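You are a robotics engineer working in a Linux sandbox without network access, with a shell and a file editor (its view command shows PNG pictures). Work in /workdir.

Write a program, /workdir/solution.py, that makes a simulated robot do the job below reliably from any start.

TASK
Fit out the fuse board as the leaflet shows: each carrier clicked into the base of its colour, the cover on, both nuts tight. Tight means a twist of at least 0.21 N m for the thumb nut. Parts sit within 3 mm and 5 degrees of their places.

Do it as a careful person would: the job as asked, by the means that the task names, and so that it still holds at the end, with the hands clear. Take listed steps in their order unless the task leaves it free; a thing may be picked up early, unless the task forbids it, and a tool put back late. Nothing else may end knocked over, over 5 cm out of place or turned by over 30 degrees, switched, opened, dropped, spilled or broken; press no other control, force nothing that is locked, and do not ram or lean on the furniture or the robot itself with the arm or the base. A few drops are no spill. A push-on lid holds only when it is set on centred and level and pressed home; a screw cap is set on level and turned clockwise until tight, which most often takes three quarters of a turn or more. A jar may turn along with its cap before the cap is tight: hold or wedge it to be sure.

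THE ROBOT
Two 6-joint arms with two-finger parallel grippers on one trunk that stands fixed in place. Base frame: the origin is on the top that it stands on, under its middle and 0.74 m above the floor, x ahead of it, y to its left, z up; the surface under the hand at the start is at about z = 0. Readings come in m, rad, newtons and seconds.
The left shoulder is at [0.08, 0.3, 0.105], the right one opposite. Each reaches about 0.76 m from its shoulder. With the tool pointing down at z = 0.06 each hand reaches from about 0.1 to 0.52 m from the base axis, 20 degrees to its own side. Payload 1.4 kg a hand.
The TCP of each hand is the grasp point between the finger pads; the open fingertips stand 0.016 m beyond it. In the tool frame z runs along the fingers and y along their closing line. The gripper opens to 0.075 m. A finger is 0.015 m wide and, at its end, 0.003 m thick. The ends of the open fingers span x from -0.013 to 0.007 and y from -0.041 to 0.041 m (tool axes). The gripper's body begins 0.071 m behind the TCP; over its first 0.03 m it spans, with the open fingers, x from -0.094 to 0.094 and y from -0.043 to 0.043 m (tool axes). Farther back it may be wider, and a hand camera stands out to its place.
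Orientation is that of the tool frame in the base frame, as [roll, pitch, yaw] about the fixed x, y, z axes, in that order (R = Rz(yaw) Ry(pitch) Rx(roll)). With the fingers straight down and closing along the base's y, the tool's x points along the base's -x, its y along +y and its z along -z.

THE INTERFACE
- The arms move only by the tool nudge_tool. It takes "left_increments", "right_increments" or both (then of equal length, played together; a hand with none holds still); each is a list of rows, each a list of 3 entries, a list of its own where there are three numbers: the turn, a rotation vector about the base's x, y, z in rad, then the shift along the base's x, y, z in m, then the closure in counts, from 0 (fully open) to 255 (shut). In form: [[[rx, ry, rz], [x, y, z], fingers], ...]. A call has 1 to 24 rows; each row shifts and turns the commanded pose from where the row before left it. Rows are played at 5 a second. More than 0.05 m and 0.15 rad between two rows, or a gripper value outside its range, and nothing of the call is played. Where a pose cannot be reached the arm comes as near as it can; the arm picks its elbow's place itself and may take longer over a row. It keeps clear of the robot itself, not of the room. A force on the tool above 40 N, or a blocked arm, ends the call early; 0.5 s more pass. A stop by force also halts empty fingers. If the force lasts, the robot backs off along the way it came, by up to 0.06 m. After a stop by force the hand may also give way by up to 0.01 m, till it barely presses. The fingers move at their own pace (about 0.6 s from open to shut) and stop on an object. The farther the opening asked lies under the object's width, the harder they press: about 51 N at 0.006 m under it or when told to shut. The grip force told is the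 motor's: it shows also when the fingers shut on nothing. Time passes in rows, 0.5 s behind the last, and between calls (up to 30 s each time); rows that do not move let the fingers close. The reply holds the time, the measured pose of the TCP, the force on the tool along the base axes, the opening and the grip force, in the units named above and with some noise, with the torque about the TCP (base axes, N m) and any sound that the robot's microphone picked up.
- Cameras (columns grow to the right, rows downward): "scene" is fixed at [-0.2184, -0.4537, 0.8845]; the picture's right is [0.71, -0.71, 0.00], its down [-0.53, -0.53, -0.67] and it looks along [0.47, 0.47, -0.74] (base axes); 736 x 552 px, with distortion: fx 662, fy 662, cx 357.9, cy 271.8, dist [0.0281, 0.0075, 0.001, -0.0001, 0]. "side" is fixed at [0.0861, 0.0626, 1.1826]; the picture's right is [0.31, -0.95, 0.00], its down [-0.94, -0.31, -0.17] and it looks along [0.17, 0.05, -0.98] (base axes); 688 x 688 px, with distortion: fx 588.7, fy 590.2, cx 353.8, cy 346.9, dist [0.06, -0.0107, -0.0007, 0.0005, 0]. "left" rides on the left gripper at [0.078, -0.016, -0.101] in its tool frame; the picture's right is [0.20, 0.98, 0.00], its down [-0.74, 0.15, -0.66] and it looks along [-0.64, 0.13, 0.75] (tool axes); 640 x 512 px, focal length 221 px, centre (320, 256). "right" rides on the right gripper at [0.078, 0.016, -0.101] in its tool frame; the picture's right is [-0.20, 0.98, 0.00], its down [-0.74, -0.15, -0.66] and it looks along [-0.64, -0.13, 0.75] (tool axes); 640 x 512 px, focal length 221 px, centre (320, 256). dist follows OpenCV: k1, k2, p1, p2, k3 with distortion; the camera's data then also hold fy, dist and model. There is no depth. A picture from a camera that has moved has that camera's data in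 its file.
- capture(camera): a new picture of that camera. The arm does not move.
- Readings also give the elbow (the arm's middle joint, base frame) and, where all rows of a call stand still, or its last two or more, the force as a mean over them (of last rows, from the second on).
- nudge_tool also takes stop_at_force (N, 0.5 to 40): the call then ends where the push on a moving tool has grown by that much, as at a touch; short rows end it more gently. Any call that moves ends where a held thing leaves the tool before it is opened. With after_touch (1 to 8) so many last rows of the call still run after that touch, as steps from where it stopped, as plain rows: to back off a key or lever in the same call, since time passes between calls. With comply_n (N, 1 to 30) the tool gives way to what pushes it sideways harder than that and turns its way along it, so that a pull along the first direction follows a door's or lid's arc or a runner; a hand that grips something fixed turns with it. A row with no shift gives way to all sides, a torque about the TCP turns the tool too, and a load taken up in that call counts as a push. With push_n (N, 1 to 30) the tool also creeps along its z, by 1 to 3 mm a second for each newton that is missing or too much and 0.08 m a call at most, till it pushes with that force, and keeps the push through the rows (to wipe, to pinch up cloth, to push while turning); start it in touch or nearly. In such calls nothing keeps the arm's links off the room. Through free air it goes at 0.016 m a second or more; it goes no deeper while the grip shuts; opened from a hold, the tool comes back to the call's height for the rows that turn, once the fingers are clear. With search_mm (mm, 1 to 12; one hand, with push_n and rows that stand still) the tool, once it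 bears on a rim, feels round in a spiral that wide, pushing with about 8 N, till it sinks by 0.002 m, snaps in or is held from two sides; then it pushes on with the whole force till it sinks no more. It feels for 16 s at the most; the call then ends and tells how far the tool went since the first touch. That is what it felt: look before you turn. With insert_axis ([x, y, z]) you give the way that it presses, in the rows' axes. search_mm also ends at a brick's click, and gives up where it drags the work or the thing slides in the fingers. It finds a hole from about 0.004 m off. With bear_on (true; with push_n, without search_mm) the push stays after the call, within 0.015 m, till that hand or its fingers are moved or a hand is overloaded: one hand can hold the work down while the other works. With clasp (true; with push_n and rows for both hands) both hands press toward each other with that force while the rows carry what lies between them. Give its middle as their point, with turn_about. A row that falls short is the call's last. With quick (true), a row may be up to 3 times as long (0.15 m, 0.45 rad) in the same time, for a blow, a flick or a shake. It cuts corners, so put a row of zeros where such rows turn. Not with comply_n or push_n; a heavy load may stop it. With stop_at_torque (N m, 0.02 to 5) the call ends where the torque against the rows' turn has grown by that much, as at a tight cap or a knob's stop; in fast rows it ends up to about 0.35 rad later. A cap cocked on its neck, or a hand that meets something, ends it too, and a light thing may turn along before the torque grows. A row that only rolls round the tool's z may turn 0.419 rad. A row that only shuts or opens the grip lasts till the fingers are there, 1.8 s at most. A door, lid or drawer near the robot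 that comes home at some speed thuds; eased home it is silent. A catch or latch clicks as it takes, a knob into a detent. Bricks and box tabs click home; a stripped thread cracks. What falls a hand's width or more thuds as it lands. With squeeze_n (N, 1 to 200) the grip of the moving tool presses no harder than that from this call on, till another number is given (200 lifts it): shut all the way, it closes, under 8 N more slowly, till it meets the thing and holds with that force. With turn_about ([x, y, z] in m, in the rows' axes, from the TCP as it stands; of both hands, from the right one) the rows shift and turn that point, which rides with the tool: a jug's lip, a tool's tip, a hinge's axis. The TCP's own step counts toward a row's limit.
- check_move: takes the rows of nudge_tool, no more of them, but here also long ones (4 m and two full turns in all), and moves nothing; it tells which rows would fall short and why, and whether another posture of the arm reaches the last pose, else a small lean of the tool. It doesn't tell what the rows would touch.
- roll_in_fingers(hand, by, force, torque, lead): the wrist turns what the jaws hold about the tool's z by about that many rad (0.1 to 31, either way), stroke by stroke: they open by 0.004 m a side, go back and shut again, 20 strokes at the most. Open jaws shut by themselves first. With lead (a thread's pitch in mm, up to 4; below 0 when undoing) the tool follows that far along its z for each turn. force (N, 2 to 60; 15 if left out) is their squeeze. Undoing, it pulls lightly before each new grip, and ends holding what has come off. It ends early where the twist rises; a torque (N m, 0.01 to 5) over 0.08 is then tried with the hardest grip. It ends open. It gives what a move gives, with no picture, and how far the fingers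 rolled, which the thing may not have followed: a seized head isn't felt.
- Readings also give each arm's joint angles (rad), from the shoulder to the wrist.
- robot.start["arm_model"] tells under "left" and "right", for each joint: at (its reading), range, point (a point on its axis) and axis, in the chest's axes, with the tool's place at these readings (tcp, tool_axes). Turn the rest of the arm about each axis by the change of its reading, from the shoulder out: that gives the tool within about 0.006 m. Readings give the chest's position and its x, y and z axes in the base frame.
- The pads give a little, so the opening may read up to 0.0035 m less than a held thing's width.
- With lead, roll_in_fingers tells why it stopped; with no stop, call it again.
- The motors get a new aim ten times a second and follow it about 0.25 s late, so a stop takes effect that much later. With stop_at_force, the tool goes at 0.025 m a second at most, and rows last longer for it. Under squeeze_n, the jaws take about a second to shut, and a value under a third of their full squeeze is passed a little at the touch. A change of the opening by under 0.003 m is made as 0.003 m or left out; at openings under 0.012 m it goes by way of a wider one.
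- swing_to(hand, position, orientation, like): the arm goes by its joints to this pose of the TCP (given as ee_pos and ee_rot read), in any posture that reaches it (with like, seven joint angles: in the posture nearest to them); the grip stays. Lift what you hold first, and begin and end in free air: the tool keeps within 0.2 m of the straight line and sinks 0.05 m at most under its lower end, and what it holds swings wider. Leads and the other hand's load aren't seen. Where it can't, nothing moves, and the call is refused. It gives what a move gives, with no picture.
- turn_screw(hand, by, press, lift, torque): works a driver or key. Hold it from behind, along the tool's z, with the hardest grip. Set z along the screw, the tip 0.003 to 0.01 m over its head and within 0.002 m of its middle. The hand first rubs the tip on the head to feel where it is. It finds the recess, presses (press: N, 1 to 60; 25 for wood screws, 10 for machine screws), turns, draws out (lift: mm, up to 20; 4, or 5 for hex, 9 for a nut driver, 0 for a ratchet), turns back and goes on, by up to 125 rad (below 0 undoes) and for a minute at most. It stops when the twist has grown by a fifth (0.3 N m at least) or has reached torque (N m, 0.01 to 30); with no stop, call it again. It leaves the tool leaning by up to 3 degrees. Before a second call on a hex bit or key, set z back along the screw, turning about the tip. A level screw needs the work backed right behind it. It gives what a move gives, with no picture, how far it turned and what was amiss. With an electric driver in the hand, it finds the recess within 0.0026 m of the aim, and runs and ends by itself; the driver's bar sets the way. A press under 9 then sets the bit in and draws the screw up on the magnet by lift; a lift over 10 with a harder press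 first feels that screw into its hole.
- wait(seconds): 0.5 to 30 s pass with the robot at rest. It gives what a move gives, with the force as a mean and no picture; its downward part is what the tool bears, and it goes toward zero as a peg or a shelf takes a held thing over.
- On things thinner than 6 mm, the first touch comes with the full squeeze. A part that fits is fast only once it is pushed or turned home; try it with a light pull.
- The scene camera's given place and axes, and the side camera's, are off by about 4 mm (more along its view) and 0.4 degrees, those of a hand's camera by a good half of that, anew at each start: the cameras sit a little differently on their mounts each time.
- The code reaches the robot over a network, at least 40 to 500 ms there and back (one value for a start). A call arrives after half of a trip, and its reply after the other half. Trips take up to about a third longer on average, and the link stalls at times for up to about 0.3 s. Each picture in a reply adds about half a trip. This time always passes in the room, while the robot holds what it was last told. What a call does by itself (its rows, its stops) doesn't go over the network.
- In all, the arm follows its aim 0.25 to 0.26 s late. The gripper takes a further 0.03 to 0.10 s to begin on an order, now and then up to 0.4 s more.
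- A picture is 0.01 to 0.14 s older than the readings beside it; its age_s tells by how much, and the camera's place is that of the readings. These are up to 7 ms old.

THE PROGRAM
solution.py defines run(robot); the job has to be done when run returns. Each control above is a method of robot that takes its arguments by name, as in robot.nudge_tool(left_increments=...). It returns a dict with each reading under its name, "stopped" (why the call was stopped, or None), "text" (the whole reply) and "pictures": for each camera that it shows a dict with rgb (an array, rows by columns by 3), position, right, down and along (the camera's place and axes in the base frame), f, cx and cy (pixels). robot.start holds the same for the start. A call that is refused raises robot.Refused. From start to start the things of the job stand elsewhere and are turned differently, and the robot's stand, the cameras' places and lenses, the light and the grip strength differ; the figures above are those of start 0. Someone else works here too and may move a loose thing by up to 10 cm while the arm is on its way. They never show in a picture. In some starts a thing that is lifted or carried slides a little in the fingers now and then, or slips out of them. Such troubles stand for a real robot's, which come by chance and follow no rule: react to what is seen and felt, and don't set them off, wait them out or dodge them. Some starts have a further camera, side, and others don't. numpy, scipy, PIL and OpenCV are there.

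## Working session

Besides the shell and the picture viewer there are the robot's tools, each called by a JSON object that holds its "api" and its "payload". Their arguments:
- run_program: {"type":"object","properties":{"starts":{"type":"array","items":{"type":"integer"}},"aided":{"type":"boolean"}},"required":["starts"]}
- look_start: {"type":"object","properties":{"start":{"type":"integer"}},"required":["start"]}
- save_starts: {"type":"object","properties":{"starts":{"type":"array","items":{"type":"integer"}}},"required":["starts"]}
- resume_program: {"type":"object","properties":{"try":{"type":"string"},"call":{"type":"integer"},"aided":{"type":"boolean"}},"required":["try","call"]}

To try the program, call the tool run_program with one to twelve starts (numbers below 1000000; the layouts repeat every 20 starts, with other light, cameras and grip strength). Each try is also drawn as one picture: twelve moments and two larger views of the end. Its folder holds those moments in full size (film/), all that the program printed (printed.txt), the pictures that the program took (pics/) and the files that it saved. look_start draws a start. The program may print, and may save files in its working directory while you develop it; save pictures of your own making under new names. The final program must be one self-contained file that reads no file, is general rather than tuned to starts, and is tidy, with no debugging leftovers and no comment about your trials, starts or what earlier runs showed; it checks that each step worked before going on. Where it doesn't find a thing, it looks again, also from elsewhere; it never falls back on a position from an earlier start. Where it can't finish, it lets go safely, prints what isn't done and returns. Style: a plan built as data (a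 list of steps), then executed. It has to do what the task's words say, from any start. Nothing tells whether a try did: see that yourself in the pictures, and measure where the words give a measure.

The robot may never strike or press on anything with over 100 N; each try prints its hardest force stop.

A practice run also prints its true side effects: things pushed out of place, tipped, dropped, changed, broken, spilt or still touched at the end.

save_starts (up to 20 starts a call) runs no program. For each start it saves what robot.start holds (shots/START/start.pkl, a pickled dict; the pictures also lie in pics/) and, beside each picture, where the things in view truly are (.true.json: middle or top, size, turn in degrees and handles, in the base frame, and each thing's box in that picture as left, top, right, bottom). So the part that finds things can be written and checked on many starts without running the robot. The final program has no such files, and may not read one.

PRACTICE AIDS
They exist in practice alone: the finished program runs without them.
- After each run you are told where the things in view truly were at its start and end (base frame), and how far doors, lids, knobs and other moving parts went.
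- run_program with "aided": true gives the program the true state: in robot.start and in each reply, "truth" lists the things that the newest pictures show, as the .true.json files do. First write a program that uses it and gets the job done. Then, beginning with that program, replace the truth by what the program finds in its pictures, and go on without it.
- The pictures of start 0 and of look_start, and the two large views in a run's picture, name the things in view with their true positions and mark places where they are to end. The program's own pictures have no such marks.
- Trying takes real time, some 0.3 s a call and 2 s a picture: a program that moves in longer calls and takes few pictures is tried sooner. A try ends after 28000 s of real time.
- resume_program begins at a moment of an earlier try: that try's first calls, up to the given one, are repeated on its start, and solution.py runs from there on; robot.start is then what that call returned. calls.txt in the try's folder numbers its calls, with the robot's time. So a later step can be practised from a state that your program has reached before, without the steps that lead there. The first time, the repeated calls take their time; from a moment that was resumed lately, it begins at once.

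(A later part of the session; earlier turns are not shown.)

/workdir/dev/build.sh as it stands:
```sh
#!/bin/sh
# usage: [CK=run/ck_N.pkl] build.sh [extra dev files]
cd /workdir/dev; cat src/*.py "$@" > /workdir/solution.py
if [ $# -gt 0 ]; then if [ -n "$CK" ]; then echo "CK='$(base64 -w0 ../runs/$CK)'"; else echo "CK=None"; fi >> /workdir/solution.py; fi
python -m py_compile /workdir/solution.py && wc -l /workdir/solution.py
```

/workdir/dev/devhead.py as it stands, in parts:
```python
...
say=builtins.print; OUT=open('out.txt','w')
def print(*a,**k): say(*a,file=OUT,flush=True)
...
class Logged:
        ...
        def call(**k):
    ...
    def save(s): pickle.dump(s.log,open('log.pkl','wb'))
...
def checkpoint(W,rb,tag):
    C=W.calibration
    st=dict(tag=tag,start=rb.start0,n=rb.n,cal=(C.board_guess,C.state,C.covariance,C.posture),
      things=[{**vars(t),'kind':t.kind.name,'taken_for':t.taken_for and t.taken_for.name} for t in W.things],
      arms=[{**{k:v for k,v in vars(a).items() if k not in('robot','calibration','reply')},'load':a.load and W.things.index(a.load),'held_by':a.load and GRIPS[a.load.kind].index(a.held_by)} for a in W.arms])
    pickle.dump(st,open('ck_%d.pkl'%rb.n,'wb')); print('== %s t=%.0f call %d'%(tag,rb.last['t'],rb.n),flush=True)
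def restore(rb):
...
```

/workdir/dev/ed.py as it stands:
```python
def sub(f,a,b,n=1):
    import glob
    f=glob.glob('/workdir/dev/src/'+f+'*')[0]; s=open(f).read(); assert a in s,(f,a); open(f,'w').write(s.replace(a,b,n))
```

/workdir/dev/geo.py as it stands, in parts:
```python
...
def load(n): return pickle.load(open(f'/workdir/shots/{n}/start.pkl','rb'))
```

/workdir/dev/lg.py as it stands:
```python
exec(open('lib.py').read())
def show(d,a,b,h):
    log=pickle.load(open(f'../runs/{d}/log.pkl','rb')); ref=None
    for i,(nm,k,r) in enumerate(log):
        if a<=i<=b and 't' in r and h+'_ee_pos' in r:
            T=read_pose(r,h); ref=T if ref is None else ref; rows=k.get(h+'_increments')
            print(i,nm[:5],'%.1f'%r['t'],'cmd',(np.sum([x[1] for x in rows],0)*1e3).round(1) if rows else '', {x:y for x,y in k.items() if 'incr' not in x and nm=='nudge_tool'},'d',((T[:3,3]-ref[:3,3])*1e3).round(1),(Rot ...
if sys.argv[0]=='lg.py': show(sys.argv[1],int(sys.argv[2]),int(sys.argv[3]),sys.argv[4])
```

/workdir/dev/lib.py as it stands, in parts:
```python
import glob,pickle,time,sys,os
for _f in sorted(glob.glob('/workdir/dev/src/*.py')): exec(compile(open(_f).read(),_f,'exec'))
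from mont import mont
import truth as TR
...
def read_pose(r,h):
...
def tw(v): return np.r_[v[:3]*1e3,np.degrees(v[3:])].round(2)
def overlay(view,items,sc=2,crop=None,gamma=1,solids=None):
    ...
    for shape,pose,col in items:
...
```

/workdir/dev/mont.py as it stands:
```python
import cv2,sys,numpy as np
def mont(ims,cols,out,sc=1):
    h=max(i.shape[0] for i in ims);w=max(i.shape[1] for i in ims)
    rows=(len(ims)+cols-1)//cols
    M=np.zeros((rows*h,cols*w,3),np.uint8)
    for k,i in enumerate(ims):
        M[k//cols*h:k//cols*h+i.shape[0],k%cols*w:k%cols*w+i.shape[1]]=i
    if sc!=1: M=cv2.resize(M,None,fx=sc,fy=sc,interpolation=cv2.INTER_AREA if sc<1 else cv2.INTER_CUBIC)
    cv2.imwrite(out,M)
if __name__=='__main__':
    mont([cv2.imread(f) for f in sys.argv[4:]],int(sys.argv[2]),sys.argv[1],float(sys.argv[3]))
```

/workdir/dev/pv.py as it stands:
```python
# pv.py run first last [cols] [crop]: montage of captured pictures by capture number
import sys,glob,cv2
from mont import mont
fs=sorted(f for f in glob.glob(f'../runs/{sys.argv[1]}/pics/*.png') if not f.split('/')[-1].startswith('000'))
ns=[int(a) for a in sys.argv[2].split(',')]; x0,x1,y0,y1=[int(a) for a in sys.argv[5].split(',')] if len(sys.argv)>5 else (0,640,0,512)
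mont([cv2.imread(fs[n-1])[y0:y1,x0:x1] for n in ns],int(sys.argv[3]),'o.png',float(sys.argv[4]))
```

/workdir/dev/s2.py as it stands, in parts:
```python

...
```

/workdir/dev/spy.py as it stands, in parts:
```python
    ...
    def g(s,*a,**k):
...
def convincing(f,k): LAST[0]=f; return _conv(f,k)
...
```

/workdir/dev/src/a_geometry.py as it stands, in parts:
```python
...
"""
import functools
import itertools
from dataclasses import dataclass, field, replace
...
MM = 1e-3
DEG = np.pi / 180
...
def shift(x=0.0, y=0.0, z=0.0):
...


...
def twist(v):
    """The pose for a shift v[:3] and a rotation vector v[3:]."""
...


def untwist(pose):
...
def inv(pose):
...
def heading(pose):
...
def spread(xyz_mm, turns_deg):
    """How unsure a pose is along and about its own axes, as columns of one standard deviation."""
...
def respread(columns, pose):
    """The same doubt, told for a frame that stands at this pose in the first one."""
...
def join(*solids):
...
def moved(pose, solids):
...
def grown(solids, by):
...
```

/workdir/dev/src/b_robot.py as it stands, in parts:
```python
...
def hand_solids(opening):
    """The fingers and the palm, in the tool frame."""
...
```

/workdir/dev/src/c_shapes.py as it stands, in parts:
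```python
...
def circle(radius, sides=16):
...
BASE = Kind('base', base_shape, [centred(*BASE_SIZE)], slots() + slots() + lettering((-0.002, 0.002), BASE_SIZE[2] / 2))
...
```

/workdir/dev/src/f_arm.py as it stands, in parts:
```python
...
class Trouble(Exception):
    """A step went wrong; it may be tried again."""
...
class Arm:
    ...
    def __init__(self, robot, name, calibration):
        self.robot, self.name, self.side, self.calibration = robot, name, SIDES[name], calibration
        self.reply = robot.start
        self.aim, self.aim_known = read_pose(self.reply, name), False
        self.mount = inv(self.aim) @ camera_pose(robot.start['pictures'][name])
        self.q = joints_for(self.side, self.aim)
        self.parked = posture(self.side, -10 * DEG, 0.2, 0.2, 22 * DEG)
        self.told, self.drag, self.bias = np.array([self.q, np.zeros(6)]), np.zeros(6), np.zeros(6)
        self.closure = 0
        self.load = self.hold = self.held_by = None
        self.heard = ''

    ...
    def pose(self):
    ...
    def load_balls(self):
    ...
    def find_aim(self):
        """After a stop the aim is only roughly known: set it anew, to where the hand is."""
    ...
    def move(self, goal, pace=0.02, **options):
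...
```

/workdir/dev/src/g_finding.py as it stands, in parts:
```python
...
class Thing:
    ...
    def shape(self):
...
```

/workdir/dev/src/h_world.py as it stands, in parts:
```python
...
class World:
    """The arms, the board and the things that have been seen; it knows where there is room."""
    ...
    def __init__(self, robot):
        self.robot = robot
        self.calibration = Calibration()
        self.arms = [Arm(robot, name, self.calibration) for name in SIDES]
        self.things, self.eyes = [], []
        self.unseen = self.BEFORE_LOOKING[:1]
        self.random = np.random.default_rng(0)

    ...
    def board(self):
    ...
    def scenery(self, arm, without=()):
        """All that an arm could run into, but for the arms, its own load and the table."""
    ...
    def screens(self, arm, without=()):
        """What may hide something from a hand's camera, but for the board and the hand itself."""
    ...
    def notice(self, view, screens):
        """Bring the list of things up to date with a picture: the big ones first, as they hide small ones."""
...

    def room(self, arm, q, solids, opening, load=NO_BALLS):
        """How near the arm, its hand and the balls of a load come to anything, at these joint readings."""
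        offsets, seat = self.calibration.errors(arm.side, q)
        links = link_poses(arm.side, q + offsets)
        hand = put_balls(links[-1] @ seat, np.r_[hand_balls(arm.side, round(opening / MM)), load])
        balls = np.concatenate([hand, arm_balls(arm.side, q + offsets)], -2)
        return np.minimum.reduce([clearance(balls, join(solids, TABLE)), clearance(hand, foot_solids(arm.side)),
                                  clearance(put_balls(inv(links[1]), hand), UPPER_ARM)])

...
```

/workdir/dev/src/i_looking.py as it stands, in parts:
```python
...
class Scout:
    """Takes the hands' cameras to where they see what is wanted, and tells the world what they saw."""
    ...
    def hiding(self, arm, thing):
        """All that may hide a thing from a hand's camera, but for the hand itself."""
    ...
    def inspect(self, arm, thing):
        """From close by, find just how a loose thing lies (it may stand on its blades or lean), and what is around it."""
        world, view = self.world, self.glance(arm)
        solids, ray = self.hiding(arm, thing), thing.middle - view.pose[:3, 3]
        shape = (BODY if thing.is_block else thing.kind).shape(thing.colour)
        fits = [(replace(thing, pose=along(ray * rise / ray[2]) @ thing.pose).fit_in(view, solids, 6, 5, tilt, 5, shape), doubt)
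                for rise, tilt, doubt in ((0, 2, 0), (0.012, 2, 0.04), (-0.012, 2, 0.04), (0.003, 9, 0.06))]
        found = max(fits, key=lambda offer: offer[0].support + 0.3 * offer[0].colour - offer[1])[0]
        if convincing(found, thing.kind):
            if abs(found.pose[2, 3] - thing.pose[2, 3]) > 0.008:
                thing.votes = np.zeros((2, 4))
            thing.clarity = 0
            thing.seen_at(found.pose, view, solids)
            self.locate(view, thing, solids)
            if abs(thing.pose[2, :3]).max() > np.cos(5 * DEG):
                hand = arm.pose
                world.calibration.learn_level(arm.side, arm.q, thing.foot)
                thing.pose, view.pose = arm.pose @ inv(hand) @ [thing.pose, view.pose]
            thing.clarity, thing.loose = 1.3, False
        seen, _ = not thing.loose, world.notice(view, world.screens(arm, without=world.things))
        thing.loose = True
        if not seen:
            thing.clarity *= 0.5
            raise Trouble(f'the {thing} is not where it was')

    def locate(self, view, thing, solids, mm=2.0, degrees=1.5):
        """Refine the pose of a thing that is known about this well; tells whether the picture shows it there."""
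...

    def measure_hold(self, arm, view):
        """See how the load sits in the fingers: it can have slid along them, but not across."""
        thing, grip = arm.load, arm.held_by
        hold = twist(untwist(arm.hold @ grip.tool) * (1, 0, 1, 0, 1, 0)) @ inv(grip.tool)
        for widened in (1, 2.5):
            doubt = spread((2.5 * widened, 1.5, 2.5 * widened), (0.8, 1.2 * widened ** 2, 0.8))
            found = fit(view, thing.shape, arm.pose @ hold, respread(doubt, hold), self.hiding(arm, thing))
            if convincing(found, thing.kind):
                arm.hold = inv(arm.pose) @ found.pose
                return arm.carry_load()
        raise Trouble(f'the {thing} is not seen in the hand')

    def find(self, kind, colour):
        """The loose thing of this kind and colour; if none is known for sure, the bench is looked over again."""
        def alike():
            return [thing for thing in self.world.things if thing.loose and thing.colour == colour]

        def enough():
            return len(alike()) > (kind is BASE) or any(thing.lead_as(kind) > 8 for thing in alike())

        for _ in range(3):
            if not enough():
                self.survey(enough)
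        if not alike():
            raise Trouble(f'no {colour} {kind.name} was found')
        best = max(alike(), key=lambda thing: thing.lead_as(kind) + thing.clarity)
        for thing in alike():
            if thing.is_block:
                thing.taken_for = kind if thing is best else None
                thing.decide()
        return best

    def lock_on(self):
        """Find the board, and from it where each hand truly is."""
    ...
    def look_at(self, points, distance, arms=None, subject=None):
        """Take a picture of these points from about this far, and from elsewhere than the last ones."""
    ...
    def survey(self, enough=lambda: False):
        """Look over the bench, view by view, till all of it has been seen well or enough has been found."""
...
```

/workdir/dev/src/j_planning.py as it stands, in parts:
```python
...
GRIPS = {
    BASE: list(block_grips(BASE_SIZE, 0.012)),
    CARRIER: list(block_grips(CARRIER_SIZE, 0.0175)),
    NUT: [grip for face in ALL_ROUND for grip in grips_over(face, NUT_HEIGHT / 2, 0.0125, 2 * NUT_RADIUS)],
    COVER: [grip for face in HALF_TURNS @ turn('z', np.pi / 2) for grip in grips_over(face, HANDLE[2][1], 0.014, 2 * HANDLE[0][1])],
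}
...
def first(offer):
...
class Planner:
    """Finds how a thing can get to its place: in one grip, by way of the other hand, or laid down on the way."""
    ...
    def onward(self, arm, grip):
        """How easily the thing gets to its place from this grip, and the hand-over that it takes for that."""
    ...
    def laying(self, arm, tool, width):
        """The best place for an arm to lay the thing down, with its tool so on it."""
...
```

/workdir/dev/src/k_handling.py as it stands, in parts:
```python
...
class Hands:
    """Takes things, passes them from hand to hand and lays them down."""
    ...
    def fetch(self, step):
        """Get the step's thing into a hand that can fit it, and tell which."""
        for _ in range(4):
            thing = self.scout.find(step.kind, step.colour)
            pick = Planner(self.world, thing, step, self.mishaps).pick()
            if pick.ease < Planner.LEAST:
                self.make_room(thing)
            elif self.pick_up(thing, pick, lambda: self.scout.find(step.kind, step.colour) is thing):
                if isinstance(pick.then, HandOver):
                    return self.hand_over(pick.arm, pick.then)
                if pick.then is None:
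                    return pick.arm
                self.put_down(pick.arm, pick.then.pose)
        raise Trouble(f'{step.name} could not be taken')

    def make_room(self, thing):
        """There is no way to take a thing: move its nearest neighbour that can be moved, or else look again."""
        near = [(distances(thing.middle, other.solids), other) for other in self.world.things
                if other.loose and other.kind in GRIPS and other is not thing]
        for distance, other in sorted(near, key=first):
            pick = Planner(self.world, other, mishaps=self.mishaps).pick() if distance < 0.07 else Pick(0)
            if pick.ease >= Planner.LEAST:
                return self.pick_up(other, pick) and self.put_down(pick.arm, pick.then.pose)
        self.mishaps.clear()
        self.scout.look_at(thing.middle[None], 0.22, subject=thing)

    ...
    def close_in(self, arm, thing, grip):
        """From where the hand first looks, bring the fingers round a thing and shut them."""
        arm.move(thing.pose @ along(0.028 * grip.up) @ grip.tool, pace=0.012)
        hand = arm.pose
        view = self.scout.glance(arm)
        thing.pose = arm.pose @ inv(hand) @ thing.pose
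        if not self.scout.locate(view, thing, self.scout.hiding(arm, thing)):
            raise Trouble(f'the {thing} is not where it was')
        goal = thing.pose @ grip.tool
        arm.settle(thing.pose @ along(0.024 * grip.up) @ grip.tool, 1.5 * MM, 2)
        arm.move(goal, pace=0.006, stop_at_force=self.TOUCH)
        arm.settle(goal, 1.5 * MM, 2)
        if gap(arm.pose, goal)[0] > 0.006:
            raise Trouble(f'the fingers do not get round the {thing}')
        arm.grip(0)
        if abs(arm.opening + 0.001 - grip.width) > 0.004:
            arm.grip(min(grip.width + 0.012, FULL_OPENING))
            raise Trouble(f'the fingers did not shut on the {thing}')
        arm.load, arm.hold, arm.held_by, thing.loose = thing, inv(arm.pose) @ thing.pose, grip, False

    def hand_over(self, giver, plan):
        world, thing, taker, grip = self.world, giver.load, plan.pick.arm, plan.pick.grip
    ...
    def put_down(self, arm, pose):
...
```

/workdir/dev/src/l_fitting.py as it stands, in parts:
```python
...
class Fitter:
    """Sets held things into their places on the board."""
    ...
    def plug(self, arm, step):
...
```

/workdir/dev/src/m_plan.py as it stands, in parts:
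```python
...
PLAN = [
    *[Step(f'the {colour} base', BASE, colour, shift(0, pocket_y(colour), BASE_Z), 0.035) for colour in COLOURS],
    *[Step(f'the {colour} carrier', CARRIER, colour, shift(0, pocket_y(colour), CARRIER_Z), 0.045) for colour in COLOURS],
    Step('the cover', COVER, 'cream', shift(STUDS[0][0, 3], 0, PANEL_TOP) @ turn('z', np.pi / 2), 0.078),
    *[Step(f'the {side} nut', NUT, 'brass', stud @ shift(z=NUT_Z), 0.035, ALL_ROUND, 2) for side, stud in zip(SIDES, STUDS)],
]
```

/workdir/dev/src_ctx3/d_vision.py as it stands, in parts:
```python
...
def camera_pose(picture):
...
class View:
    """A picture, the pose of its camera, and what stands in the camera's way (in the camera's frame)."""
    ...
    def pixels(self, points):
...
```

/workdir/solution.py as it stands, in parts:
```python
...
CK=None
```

```bash
cd /workdir/dev && python - <<'E'
from ed import sub
sub('h_',"self.things, self.eyes = [], []","self.things, self.eyes, self.lost_at = [], [], []")
sub('h_','''    def room(self, arm,''','''    def lose(self, thing):
        """Strike out a thing that is gone, and note where to look for it first."""
        if thing in self.things:
            self.things.remove(thing)
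        self.lost_at = [thing.middle * (1, 1, 0) + (0, 0, 0.03)] * 3

    def room(self, arm,''')
sub('i_','''        if convincing(found, thing.kind):
            if abs(found.pose[2, 3]''','''        seen = convincing(found, thing.kind)
        if seen:
            if abs(found.pose[2, 3]''')
sub('i_','''            thing.clarity, thing.loose = 1.3, False
        seen, _ = not thing.loose, world.notice(view, world.screens(arm, without=world.things))
        thing.loose = True
        if not seen:
            thing.clarity *= 0.5
''','''            thing.clarity, thing.loose = 1.3, False
        else:
            world.lose(thing)
        world.notice(view, world.screens(arm, without=world.things))
        thing.loose = True
        if not seen:
''')
sub('i_','''        for _ in range(3):
            if not enough():
                self.survey(enough)
''','''        while self.world.lost_at and not enough():
            with contextlib.suppress(Trouble):
                self.look_at(self.world.lost_at.pop() + np.c_[circle(0.06, 8), np.zeros(8)], 0.24)
        for _ in range(3):
            if not enough():
                self.survey(enough)
''')
sub('a_','import functools\n','import contextlib\nimport functools\n')
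sub('k_','''        if not self.scout.locate(view, thing, self.scout.hiding(arm, thing)):
            raise Trouble(f'the {thing} is not where it was')
''','''        if not self.scout.locate(view, thing, self.scout.hiding(arm, thing)):
            raise Gone(thing)
''')
sub('i_',"            raise Trouble(f'the {thing} is not where it was')","            raise Trouble(f'the {thing} is not where it was')")
sub('k_','raise Gone(thing)','''if thing.loose:
                self.world.lose(thing)
            raise Trouble(f'the {thing} is not where it was')''')
sub('k_','''        """Get the step's thing into a hand that can fit it, and tell which."""
''','''        """Get the step's thing into a hand that can fit it, and tell which."""
        for arm in self.world.arms:
            if arm.load and self.go_on(arm, step):
                return next(arm for arm in self.world.arms if arm.load)
''')
sub('k_','''    def make_room(self, thing):''','''    def go_on(self, arm, step):
        """Go on with a thing that is in the hand already; False if it had to be laid down."""
        thing = arm.load
        planner = Planner(self.world, thing, step if (thing.kind, thing.colour) == (step.kind, step.colour) else None)
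        ease, hand_over = planner.onward(arm, arm.held_by) if planner.step and arm.tries < 3 else (0, None)
        arm.tries += 1
        if ease < Planner.LEAST:
            self.lay_aside(arm, planner)
        elif hand_over:
            self.hand_over(arm, hand_over)
        return ease >= Planner.LEAST

    def lay_aside(self, arm, planner):
        _, plan = planner.laying(arm, inv(arm.hold), arm.held_by.width)
        if not plan:
            raise Trouble(f'there is no place for the {arm.load}')
        self.put_down(arm, plan.pose)

    def recover(self):
        """After a trouble: note what has left the fingers, and get the hands clear."""
        for arm in self.world.arms:
            arm.call('wait', seconds=0.5)
            if arm.load and arm.opening < arm.held_by.width - 0.006:
                self.world.lose(arm.load)
                arm.load = None
            with contextlib.suppress(Trouble):
                arm.find_aim()
                if self.world.room(arm, arm.q, self.world.scenery(arm), arm.opening, arm.load_balls()) < 0.012:
                    arm.move(shift(z=0.025) @ arm.pose, pace=0.008)

    def make_room(self, thing):''')
sub('k_',"inv(arm.pose) @ thing.pose, grip, False\n","inv(arm.pose) @ thing.pose, grip, False\n        arm.tries = 0\n")
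sub('f_',"        self.closure = 0\n","        self.closure = self.tries = 0\n")
open('src/n_run.py','w').write('''

# ---------------------------------------------------------------------------- doing the job

class Job:
    ATTEMPTS = 10

    def __init__(self, world):
        self.world, self.scout = world, Scout(world)
        self.hands = Hands(world, self.scout)
        self.fitter = Fitter(world, self.scout, self.hands)

    def attempt(self, name, action, *arguments):
        """Do something, again and again if it goes wrong; tells whether it was done."""
        for _ in range(self.ATTEMPTS):
            try:
                action(*arguments)
                return True
            except (Trouble, self.world.robot.Refused) as trouble:
                print(f'{name}: {trouble}')
                self.hands.recover()
        return False

    def look_over(self):
        self.scout.lock_on()
        self.scout.survey()

    def fit(self, step):
        self.fitter.plug(self.hands.fetch(step), step)


def run(robot):
    job, left = Job(World(robot)), list(PLAN)
    if job.attempt('looking over the bench', job.look_over):
        while left and job.attempt(left[0].name, job.fit, left[0]):
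            left.pop(0)
    print('Not done: ' + ', '.join(step.name for step in left) if left else 'The fuse board is fitted out.')
''')
open('s2.py','w').write('''
STEPS=(0,1,2,3,4,5,6,7,8); Job.ATTEMPTS=3
_fetch=Hands.fetch
def fetch(s,st):
    if not any(a.load for a in s.world.arms): checkpoint(s.world,RB,st.name)
    arm=_fetch(s,st); checkpoint(s.world,RB,st.name); return arm
Hands.fetch=fetch
def run(robot):
    global RB
    RB=rb=Logged(robot)
    try:
        W,tag=restore(rb) if CK else (World(rb),None)
        J=Job(W); todo=[PLAN[i] for i in STEPS]
        if not CK: J.attempt('look',J.look_over); print('board',W.board[:2,3],heading(W.board)/DEG,rb.last['t'],[str(t) for t in W.things])
        else: todo=todo[[st.name for st in todo].index(tag):]
        while todo and J.attempt('!!'+todo[0].name,J.fit,todo[0]): todo.pop(0)
        say('left',[st.name for st in todo])
    except Exception as e: print(traceback.format_exc()); say(repr(e))
    finally: rb.save()
''')
E
./build.sh devhead.py spy.py s2.py
```

```text
2113 /workdir/solution.py
```

{"api": "run_program", "payload": {"starts": [0], "aided": true}}

```text
start 0: the program ran to its end; ended at 631 s after 417 calls; force stops 0; side effects: fb fuse10 is still touched; picture: runs/016_start0/film.png
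truly, at the start (base frame, m): fuse base middle [0.328, 0.2, 0.012], turned -174.0 degrees; fuse base middle [0.317, 0.031, 0.012], turned 106.0 degrees; fuse base middle [0.258, 0.14, 0.012], turned 115.0 degrees; fuse base middle [0.465, 0.286, 0.012], turned 13.0 degrees; fuse base middle [0.227, 0.194, 0.012], turned 94.0 degrees; fuse base middle [0.263, 0.279, 0.012], turned 80.0 degrees; fuse cover middle [0.346, 0.507, 0.032], turned 164.0 degrees; fuse carrier middle [0.189, -0.115, 0.011], turned 2.0 degrees; fuse carrier middle [0.313, -0.052, 0.011], turned -38.0 degrees; fuse carrier middle [0.225, -0.043, 0.011], turned 3.0 degrees; fuse carrier middle [0.184, 0.104, 0.011], turned 55.0 degrees; fuse carrier middle [0.354, -0.403, 0.011], turned 87.0 degrees; fuse carrier middle [0.139, -0.042, 0.011], turned -41.0 degrees; thumb nut middle [0.191, -0.318, 0.008], turned 20.0 degrees; thumb nut middle [0.121, -0.183, 0.008], turned 101.0 degrees; carrier holder middle [0.375, -0.235, 0.01], turned -90.0 degrees
truly, at the end (base frame, m): fuse base middle [0.483, 0.147, 0.044], turned -90.0 degrees; fuse base middle [0.483, 0.108, 0.044], turned 90.0 degrees; fuse base middle [0.483, 0.069, 0.044], turned 90.0 degrees; fuse base middle [0.483, 0.031, 0.044], turned 89.0 degrees; fuse base middle [0.483, -0.008, 0.044], turned 90.0 degrees; fuse base middle [0.263, 0.279, 0.012], turned 80.0 degrees; fuse cover middle [0.346, 0.507, 0.032], turned 164.0 degrees; fuse carrier middle [0.189, -0.115, 0.011], turned 2.0 degrees; fuse carrier middle [0.313, -0.052, 0.011], turned -38.0 degrees; fuse carrier middle [0.225, -0.043, 0.011], turned 3.0 degrees; fuse carrier middle [0.184, 0.104, 0.011], turned 55.0 degrees; fuse carrier middle [0.462, 0.003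, 0.068], turned 177.0 degrees; fuse carrier middle [0.139, -0.042, 0.011], turned -41.0 degrees; thumb nut middle [0.191, -0.318, 0.008], turned 20.0 degrees; thumb nut middle [0.121, -0.183, 0.008], turned 101.0 degrees; leaflet middle [0.668, 0.072, 0.133], turned -91.0 degrees
left ['the black base', 'the blue base', 'the red carrier', 'the white carrier', 'the yellow carrier']
```

```bash
cd /workdir/dev && cut -c1-200 ../runs/016_start0/out.txt | grep -v locate | sed 's/measure_hold/mh/' | head -60
```

```text
board [0.49   0.0543] 0.6614698647057694 130.1 ['cover', 'green base', 'white carrier', 'blue base', 'red carrier', 'white carrier', 'green carrier', 'black base', 'yellow carrier', 'blue carrier', 'y
== the red base t=130 call 66
  pick red base [0.333 0.202 0.013] ls18:0.89 NoneType
  mh #30 bf1 s0.82 c0.84 n96 hold [ 0.   -0.16 -2.79 -0.59  0.27 -0.13] w21.2  board-rel [-155.4  150.6   39.8]  base [0.327, 0.2, 0.04] y-175.0 t0
== the red base t=151 call 80
  mh #31 bf1 s0.86 c0.83 n92 hold [-0.72  0.23 -0.78 -0.06 -1.31  0.24] w21.2  board-rel [ 0.1 97.  80.2]  base [0.481, 0.147, 0.082] y-90.0 t1
  mh #32 bf1 s0.85 c0.82 n92 hold [-0.55  0.04 -1.08 -0.8  -1.45  0.57] w21.2  board-rel [-1.  99.5 61.2]  base [0.48, 0.149, 0.062] y-89.0 t11
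  mh #33 bf1 s0.87 c0.83 n74 hold [ 0.03 -0.01 -1.85 -0.42 -1.08  0.45] w21.2  board-rel [-1.4 99.3 54.8]  base [0.481, 0.149, 0.056] y-89.0 t10
  mh #34 bf1 s0.88 c0.78 n73 hold [ 0.13  0.11 -1.97  0.12 -0.94  0.26] w21.2  board-rel [-2.  96.  54.4]  base [0.481, 0.146, 0.055] y-88.0 t11
  mh #35 bf1 s0.84 c0.71 n67 hold [ 0.44 -0.03 -2.43  0.1  -0.99  0.02] w21.2  board-rel [-1.6 96.8 47.3]  base [0.482, 0.147, 0.048] y-90.0 t8
  mh #36 bf1 s0.89 c0.74 n65 hold [-0.38  0.09 -1.26 -0.43 -1.31  0.28] w21.2  board-rel [ 0.5 97.1 43.9]  base [0.482, 0.147, 0.045] y-90.0 t0
  mh #37 bf1 s0.89 c0.76 n64 hold [-0.25  0.09 -1.43 -0.18 -1.24  0.14] w21.2  board-rel [ 1.1 97.  43.6]  base [0.483, 0.147, 0.045] y-90.0 t0
  offset 2.1 -2.3 1.0
== the white base t=176 call 103
  pick white base [0.323 0.033 0.014] ls18:0.97 NoneType
  mh #41 bf1 s0.86 c0.95 n97 hold [ 0.14  0.07 -2.    0.73  0.65  0.99] w21.2  board-rel [-165.9  -17.    37.1]  base [0.316, 0.033, 0.038] y105.0 t0
== the white base t=193 call 116
  mh #42 bf1 s0.91 c0.93 n97 hold [-0.13  0.04 -1.62  0.3   0.46  0.82] w21.2  board-rel [ 1.8 58.3 81. ]  base [0.483, 0.108, 0.083] y91.0 t0
  mh #43 bf1 s0.89 c0.87 n96 hold [-0.26  0.1  -1.45  0.47  0.45  0.92] w21.2  board-rel [-0.8 60.5 60.9]  base [0.48, 0.11, 0.062] y92.0 t10
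  mh #44 bf1 s0.91 c0.86 n77 hold [ 0.12  0.05 -1.98  0.41  0.73  0.78] w21.2  board-rel [-1.  60.8 54.7]  base [0.481, 0.111, 0.056] y92.0 t11
  mh #45 bf1 s0.91 c0.93 n78 hold [ 0.19  0.05 -2.07  0.52  0.74  0.82] w21.2  board-rel [-1.5 56.8 54.9]  base [0.481, 0.107, 0.056] y92.0 t11
  mh #46 bf1 s0.92 c0.75 n66 hold [ 0.22 -0.02 -2.12  0.13  0.85  0.71] w21.2  board-rel [-0.2 57.9 46.4]  base [0.482, 0.108, 0.047] y90.0 t7
  mh #47 bf1 s0.94 c0.87 n69 hold [ 0.46 -0.02 -2.43  0.68  1.03  0.51] w21.2  board-rel [ 0.  57.7 44.7]  base [0.482, 0.108, 0.046] y90.0 t0
  mh #48 bf1 s0.94 c0.85 n68 hold [ 0.26 -0.01 -2.14  0.29  0.9   0.58] w21.2  board-rel [ 0.8 57.9 44.3]  base [0.483, 0.108, 0.046] y90.0 t0
  offset 0.7 -1.5 0.7
== the yellow base t=217 call 139
  pick yellow base [0.264 0.142 0.012] ls18:0.97 NoneType
  mh #52 bf1 s0.83 c0.98 n96 hold [ 1.2  -0.11 -0.77 -0.36 -0.07  0.73] w21.2  board-rel [-225.2   92.    41.5]  base [0.258, 0.142, 0.042] y115.0 t0
== the yellow base t=231 call 150
  mh #53 bf1 s0.91 c0.99 n84 hold [ 0.53  0.04  0.25 -1.01 -0.43  0.48] w21.2  board-rel [ 1.7 20.  78.8]  base [0.483, 0.07, 0.081] y91.0 t1
  mh #54 bf1 s0.88 c0.99 n94 hold [ 0.35 -0.06  0.5  -0.9  -0.52  0.92] w21.2  board-rel [ 0.  21.  58.7]  base [0.481, 0.071, 0.06] y91.0 t10
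  mh #55 bf1 s0.92 c0.98 n76 hold [ 1.07 -0.22 -0.52 -0.9  -0.03  0.97] w21.2  board-rel [-1.2 21.6 54.6]  base [0.481, 0.071, 0.056] y91.0 t11
  mh #56 bf1 s0.90 c0.98 n77 hold [ 1.13 -0.2  -0.61 -0.65  0.04  0.99] w21.2  board-rel [-1.6 18.1 54.9]  base [0.481, 0.068, 0.056] y92.0 t11
  mh #57 bf1 s0.93 c0.98 n68 hold [ 1.03 -0.09 -0.5  -0.34  0.04  0.58] w21.2  board-rel [-0.3 19.  46.5]  base [0.482, 0.069, 0.047] y90.0 t8
  mh #58 bf1 s0.92 c0.99 n67 hold [ 1.   -0.15 -0.42 -0.34  0.05  0.71] w21.2  board-rel [ 0.4 18.8 43. ]  base [0.483, 0.069, 0.044] y90.0 t1
  mh #59 bf1 s0.92 c0.99 n67 hold [ 0.99 -0.16 -0.42 -0.36  0.04  0.77] w21.2  board-rel [ 0.9 18.8 42.7]  base [0.482, 0.069, 0.044] y90.0 t1
  offset 0.5 -1.4 1.0
== the green base t=255 call 173
  pick green base [0.466 0.292 0.016] ls30:0.86 NoneType
  mh #63 bf1 s0.85 c0.96 n88 hold [ 1.57  0.25 -0.77 -0.74 -0.03 -0.99] w21.2  board-rel [-16.5 236.4  36.4]  base [0.465, 0.287, 0.038] y13.0 t1
== the green base t=273 call 186
  mh #64 bf1 s0.85 c0.96 n99 hold [ 1.11  0.21 -0.33  0.48 -0.19  0.22] w21.2  board-rel [  1.8 -19.2  80.1]  base [0.483, 0.031, 0.081] y89.0 t1
  mh #65 bf1 s0.81 c0.94 n97 hold [ 0.79  0.26  0.22  0.43 -0.33  0.33] w20.9  board-rel [  0.7 -20.3  59.2]  base [0.481, 0.03, 0.06] y89.0 t10
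  mh #66 bf1 s0.79 c0.94 n97 hold [ 1.74  0.25 -1.08  0.48 -0.09 -0.31] w20.9  board-rel [ -1.6 -19.6  56.9]  base [0.48, 0.03, 0.058] y89.0 t11
  mh #67 bf1 s0.83 c0.95 n86 hold [ 1.68  0.2  -0.97  0.4  -0.07  0.03] w20.9  board-rel [ -1.1 -17.4  54.3]  base [0.481, 0.033, 0.055] y89.0 t11
  mh #68 bf1 s0.88 c0.91 n68 hold [ 1.36  0.31 -0.55 -0.2  -0.17 -0.05] w21.2  board-rel [  0.3 -18.3  47.6]  base [0.482, 0.031, 0.049] y90.0 t7
  mh #69 bf1 s0.90 c0.93 n66 hold [ 1.53  0.28 -0.8   0.03 -0.17 -0.15] w20.9  board-rel [  0.9 -18.5  43.3]  base [0.483, 0.031, 0.044] y90.0 t1
  mh #70 bf1 s0.92 c0.95 n66 hold [ 1.65  0.25 -0.97  0.12 -0.15 -0.11] w20.9  board-rel [  0.9 -18.6  43.5]  base [0.483, 0.031, 0.044] y90.0 t1
  offset 1.5 -1.7 0.9
== the black base t=299 call 208
  pick black base [0.23  0.195 0.015] ls24:0.93 NoneType
  mh #74 bf1 s0.82 c0.95 n93 hold [-0.84 -0.06  0.04  0.33 -0.11  0.29] w20.9  board-rel [-256.   144.3   42.1]  base [0.226, 0.194, 0.042] y94.0 t0
== the black base t=314 call 219
  mh #75 bf1 s0.80 c0.98 n94 hold [-0.6  -0.08 -0.21  0.05 -0.07  0.61] w20.9  board-rel [ -0.8 -58.8  82.5]  base [0.481, -0.009, 0.084] y90.0 t1
  mh #76 bf1 s0.68 c0.98 n92 hold [ 1.55 -0.62 -2.43 -0.39  2.95 -1.15] w20.9  board-rel [ -4.2 -57.7  59.7]  base [0.482, -0.007, 0.06] y89.0 t10
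  mh #77 bf1 s0.78 c0.97 n75 hold [ 1.99 -0.9  -3.85  0.09  1.09 -0.48] w20.9  board-rel [ -1.8 -57.9  54.1]  base [0.485, -0.008, 0.053] y87.0 t13
  mh #78 bf1 s0.76 c0.96 n75 hold [ 2.07 -0.83 -3.95 -0.3   1.2  -0.84] w20.9  board-rel [ -5.9 -57.5  52.3]  base [0.481, -0.007, 0.051] y88.0 t11
  mh #79 bf1 s0.76 c0.98 n71 hold [ 1.81 -1.12 -4.54  0.13 -0.77  0.39] w20.9  board-rel [ -4.9 -58.9  49.6]  base [0.482, -0.008, 0.048] y89.0 t8
  mh #80 bf1 s0.68 c0.95 n79 hold [  4.96  -1.77 -11.    -1.23  -3.23  -1.92] w20.9  board-rel [ -7.4 -59.5  51.7]  base [0.483, -0.008, 0.045] y90.0 t1
  mh #81 bf1 s0.69 c0.97 n82 hold [  5.4   -2.69 -11.99  -0.42  -4.36  -0.31] w20.9  board-rel [ -7.4 -60.6  53.8]  base [0.484, -0.008, 0.045] y89.0 t3
```

```bash
cd /workdir/dev && cut -c1-170 ../runs/016_start0/out.txt | sed 's/measure_hold/mh/' | tail -n +72 | grep -v "mh #\(9\|10\)" | head -40; python pv.py 016_start0 74,75,76,80,82,59 3 1.6 190,450,190,370
```

```text
  mh #79 bf1 s0.76 c0.98 n71 hold [ 1.81 -1.12 -4.54  0.13 -0.77  0.39] w20.9  board-rel [ -4.9 -58.9  49.6]  base [0.482, -0.008, 0.048] y89.0 t8
  mh #80 bf1 s0.68 c0.95 n79 hold [  4.96  -1.77 -11.    -1.23  -3.23  -1.92] w20.9  board-rel [ -7.4 -59.5  51.7]  base [0.483, -0.008, 0.045] y90.0 t1
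  mh #81 bf1 s0.69 c0.97 n82 hold [  5.4   -2.69 -11.99  -0.42  -4.36  -0.31] w20.9  board-rel [ -7.4 -60.6  53.8]  base [0.484, -0.008, 0.045] y89.0 t3
!!the black base: a pose is out of reach
== the black base t=343 call 243
  pick black base [ 0.375 -0.395  0.005] re12:0.52 HandOver
  locate #142 bf0 s0.71 c0.92 n92 [ 0.367  -0.4016 -0.0011] rrier [0.354, -0.403, 0.011] y87.0 t90
  pick black base [ 0.368 -0.399  0.004] rs24:0.53 NoneType
  locate #143 bf0 s0.63 c0.93 n80 [ 0.3606 -0.3944  0.016 ] rrier [0.354, -0.403, 0.011] y87.0 t90
  locate #144 bf0 s0.61 c0.93 n99 [ 0.3621 -0.3932  0.0155] rrier [0.354, -0.403, 0.011] y87.0 t90
  mh #145 bf0 s0.58 c0.94 n89 hold [-0.6   2.2   0.89  0.67 -1.67  0.26] w22.5  board-rel [-134.7 -446.3   44.9] rrier [0.354, -0.401, 0.041] y82.0 t92
== the black base t=608 call 396
  mh #146 bf1 s0.59 c1.00 n70 hold [-10.49  -1.63  15.49   1.08  -6.64  -0.37] w22.5  board-rel [ 17.3 -64.3  70.7] rrier [0.491, -0.018, 0.077] y161.0 t92
  mh #147 bf1 s0.66 c1.00 n61 hold [-9.11 -0.54 13.69  0.09 -5.47 -2.33] w22.5  board-rel [  0.  -59.3  66.4] rrier [0.476, -0.013, 0.072] y131.0 t99
  mh #148 bf1 s0.66 c1.00 n61 hold [-8.95 -0.47 13.28  0.37 -5.75 -2.41] w22.5  board-rel [ -0.7 -59.7  67.3] rrier [0.475, -0.013, 0.072] y138.0 t98
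  mh #149 bf1 s0.69 c1.00 n69 hold [-11.65  -1.34  17.39   0.71  -6.45  -1.12] w22.5  board-rel [ -9.  -43.2  60.3] rrier [0.463, 0.004, 0.068] y141.0 t96
  mh #150 bf1 s0.66 c1.00 n70 hold [-11.07  -1.18  15.5    1.1  -10.11  -1.24] w22.5  board-rel [-10.8 -41.9  61.8] rrier [0.462, 0.004, 0.068] y-177.0 t90
!!the black base: the black base is not seen in the hand
== the black base t=629 call 415
!!the black base: the black base cannot be fitted as it is held
```

View /workdir/dev/o.png

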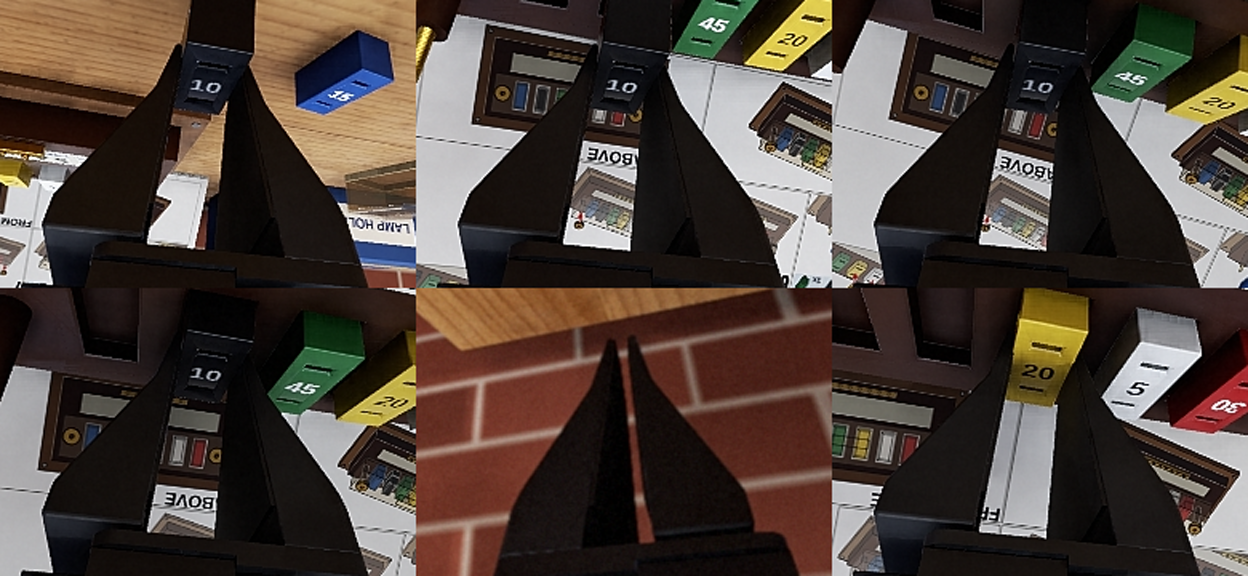

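```bash
cd /workdir/dev && python lg.py 016_start0 222 243 left | cut -c1-170; python lg.py 016_start0 150 173 left | cut -c1-170
```

```text
223 nudge 323.2 cmd [-0.9 -2.3 -9.5] {} d [0. 0. 0.] [0. 0. 0.] F [ 4. -3.  0.] w20.9 
224 nudge 324.0 cmd [ 0.3 -0.5  1.2] {} d [ 0.   0.  -0.4] [-0.  -0.1 -0.1] F [ 2. -3. -1.] w20.9 
226 nudge 325.8 cmd [ 1.6 -3.  -3.3] {} d [ 2.4 -4.6 -3.2] [-0.3 -3.4 -1.4] F [ 4. -2.  1.] w20.9 
227 nudge 326.6 cmd [0.4 0.3 0.9] {} d [ 1.8 -3.7 -3.3] [-0.2 -3.4 -1.4] F [ 1. -1. -1.] w20.9 
228 nudge 327.3 cmd [0.5 0.1 0.9] {} d [ 2.6 -3.2 -2.8] [-0.1 -4.  -1.3] F [ 2. -1. -1.] w20.9 
229 nudge 328.5 cmd [ -4.    2.3 -18.4] {} d [ 2.3 -0.7 -8.4] [ 0.2 -3.7 -1.5] F [ 2. -2.  2.] w20.9 
231 nudge 330.4 cmd [-30.7  34.7 -22.4] {} d [ -2.4   2.9 -11.3] [ 0.5 -1.  -0.9] F [ 2. -2. -1.] w20.9 
233 nudge 332.2 cmd [ 1.9 -7.1 -5.5] {} d [ -2.9  -1.  -15.2] [ 7.6 -1.3 -0.5] F [0. 0. 0.] w20.9 
235 nudge 334.1 cmd [  7.8 -13.5  -2.7] {} d [  0.6  -1.3 -16.2] [7.7 8.9 0. ] F [-3.  2.  2.] w20.9 
237 nudge 335.9 cmd [ 11.1   2.6 -29.5] {} d [  3.2  -1.7 -16.5] [ 7.5 10.3 -1.5] F [-6.  0. 13.] w20.9 
239 nudge 337.6 cmd [ 11.4 -18.7  63.5] {} d [  2.4  -4.1 -12.7] [ 7.5  9.9 -1.3] F [ 8. -5.  1.] w20.9 
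240 nudge 339.4 cmd [0. 0. 0.] {'squeeze_n': 200} d [  2.6  -3.3 -13.5] [ 7.4 10.  -1.3] F [ 0. -1.  0.] w26.9 
241 wait 340.5 cmd  {} d [  2.6  -3.3 -13.5] [ 7.4 10.  -1.3] F [ 1.  0. -0.] w26.9 
242 nudge 341.9 cmd [ 0.6 -0.9 20.9] {} d [ 3.9 -5.3 18. ] [ 6.7  9.  -1.4] F [-4.  4. -2.] w26.9 
243 wait 342.9 cmd  {} d [ 4.  -5.4 18.5] [ 6.6  8.9 -1.4] F [-1.  2.  0.] w26.9 
151 nudge 234.3 cmd [139.3 -77.1  85.7] {} d [0. 0. 0.] [0. 0. 0.] F [-2.  2. -3.] w21.2 
152 nudge 236.9 cmd [ 85.7  11.6 -54.5] {} d [ 92.9   9.4 -48.3] [  9.3  16.  -25.8] F [-0. -0. -1.] w21.2 
154 nudge 239.2 cmd [-2.  -4.1 -9.5] {} d [ 89.1   6.6 -69.5] [ 18.   11.6 -24.4] F [ 4. -4.  1.] w21.2 
155 nudge 240.0 cmd [0.2 0.2 1.3] {} d [ 89.    6.6 -69.5] [ 18.   11.6 -24.4] F [ 2. -2. -0.] w21.2 
157 nudge 241.3 cmd [ 0.2 -0.2 -2.1] {} d [ 90.    6.3 -69. ] [ 18.2  10.9 -24. ] F [ 6. -4.  2.] w21.2 
158 nudge 242.1 cmd [0.2 0.5 0.5] {} d [ 90.2   6.7 -69.2] [ 18.1  10.9 -23.9] F [ 4. -1.  0.] w21.2 
159 nudge 242.8 cmd [0.2 0.5 0.5] {} d [ 90.3   6.8 -69. ] [ 18.1  10.9 -23.9] F [ 3. -2.  1.] w21.2 
160 nudge 244.0 cmd [ -2.    1.5 -12.1] {} d [ 89.1   7.8 -74.7] [ 18.2  10.8 -23.7] F [ 4. -4.  4.] w21.2 
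162 nudge 245.9 cmd [-27.7 -28.1  -6.6] {} d [ 86.7   1.5 -74.6] [ 17.   10.  -23.8] F [8. 2. 2.] w21.2 
164 nudge 247.7 cmd [  0.7  15.3 -10.4] {} d [ 88.2   5.2 -82.8] [ 10.4   8.2 -25.7] F [ 6. -1.  4.] w21.2 
166 nudge 249.6 cmd [  3.2  12.8 -11.6] {} d [ 89.4   6.5 -85.7] [  9.5  16.5 -26.5] F [-1.  2.  2.] w21.2 
168 nudge 251.3 cmd [  3.4  11.4 -19.3] {} d [ 91.8   8.5 -86.3] [  9.5  15.8 -26.1] F [ 5. -4. 12.] w21.2 
170 nudge 252.9 cmd [25.3 -9.2 40.5] {} d [ 93.    8.5 -84.4] [  9.6  15.4 -26. ] F [ 4. -3.  2.] w20.9 
171 nudge 253.9 cmd [0. 0. 0.] {'squeeze_n': 200} d [ 92.8   8.3 -84.5] [  9.6  15.4 -26. ] F [ 2. -1.  1.] w26.9 
172 nudge 255.3 cmd [ 0.3  1.1 27.3] {} d [ 94.5   8.1 -49.9] [  9.5  14.6 -26.1] F [-4.  3. -2.] w26.9 
```

```bash
cd /workdir/dev && cat > t_h.py <<'E'
exec(open('lib.py').read())
import json
def pics(run): return sorted(f for f in glob.glob(f'../runs/{run}/pics/*.png') if not f.split('/')[-1].startswith('000'))
def handview(run,n,opening):
    log=pickle.load(open(f'../runs/{run}/log.pkl','rb')); caps=[l for l in log if l[0]=='capture']; h=caps[n-1][1]['camera']; st=log[0][2]
    mount=inv(read_pose(st,h))@camera_pose(st['pictures'][h]); p={**caps[n-1][2]['pictures'][h],'rgb':cv2.imread(pics(run)[n-1])[...,::-1]}
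    return View(p,mount,moved(inv(mount),grown(hand_solids(opening),2*MM)))
if sys.argv[0]=='t_h.py':
    grip=[g for g in GRIPS[BASE] if g.final and abs(g.pitch-24*DEG)<.01][0]; ims=[]
    hold=twist(np.r_[-.6,0,-.2,0,0,0]*MM)@inv(grip.tool)
    for n in (74,75,76,77):
        v=handview('016_start0',n,.021); sh=BASE.shape('black')
        for mm,dg,se in ((.7,.5,False),(2.5,1.2,True),(6,5,True)):
            f=fit(v,sh,hold,respread(spread((mm,.7,mm),(.5,dg,.5)),hold),search=se); print(n,mm,'%.2f %.2f %d'%(f.support,f.colour,f.count),tw(untwist(f.pose@grip.tool)))
            if mm!=2.5: ims.append(overlay(v,[(sh,f.pose,(0,255,0))],4,(v.pixels(hold[:3,3]),(38,50)),.55))
    mont(ims,4,'o.png',1)
E
python t_h.py
```

```text
74 0.7 0.82 0.94 94 [-0.7  -0.06 -0.17  0.27 -0.02  0.18]
74 2.5 0.82 0.94 93 [-0.81 -0.05  0.03  0.25 -0.11  0.19]
74 6 0.82 0.94 93 [-0.8  -0.06 -0.01  0.25 -0.08  0.21]
75 0.7 0.78 0.98 95 [-0.64 -0.09 -0.16  0.21 -0.1   0.15]
75 2.5 0.80 0.98 93 [-0.57 -0.05 -0.26  0.   -0.04  0.6 ]
75 6 0.80 0.98 93 [-0.59 -0.05 -0.21 -0.   -0.06  0.63]
76 0.7 0.68 0.98 95 [-0.55 -0.17 -0.15  0.3  -0.07  0.15]
76 2.5 0.70 0.98 89 [ 1.47 -0.84 -3.14 -0.01  0.8  -0.5 ]
76 6 0.66 1.00 95 [ 4.8  -1.01 -7.15 -0.17  4.38 -0.8 ]
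77 0.7 0.66 0.98 94 [-0.54 -0.1  -0.24  0.25 -0.01  0.23]
77 2.5 0.66 0.98 94 [-0.42 -0.08 -0.41  0.24  0.03  0.06]
77 6 0.66 0.98 94 [-0.4  -0.07 -0.43  0.24  0.03  0.02]
```

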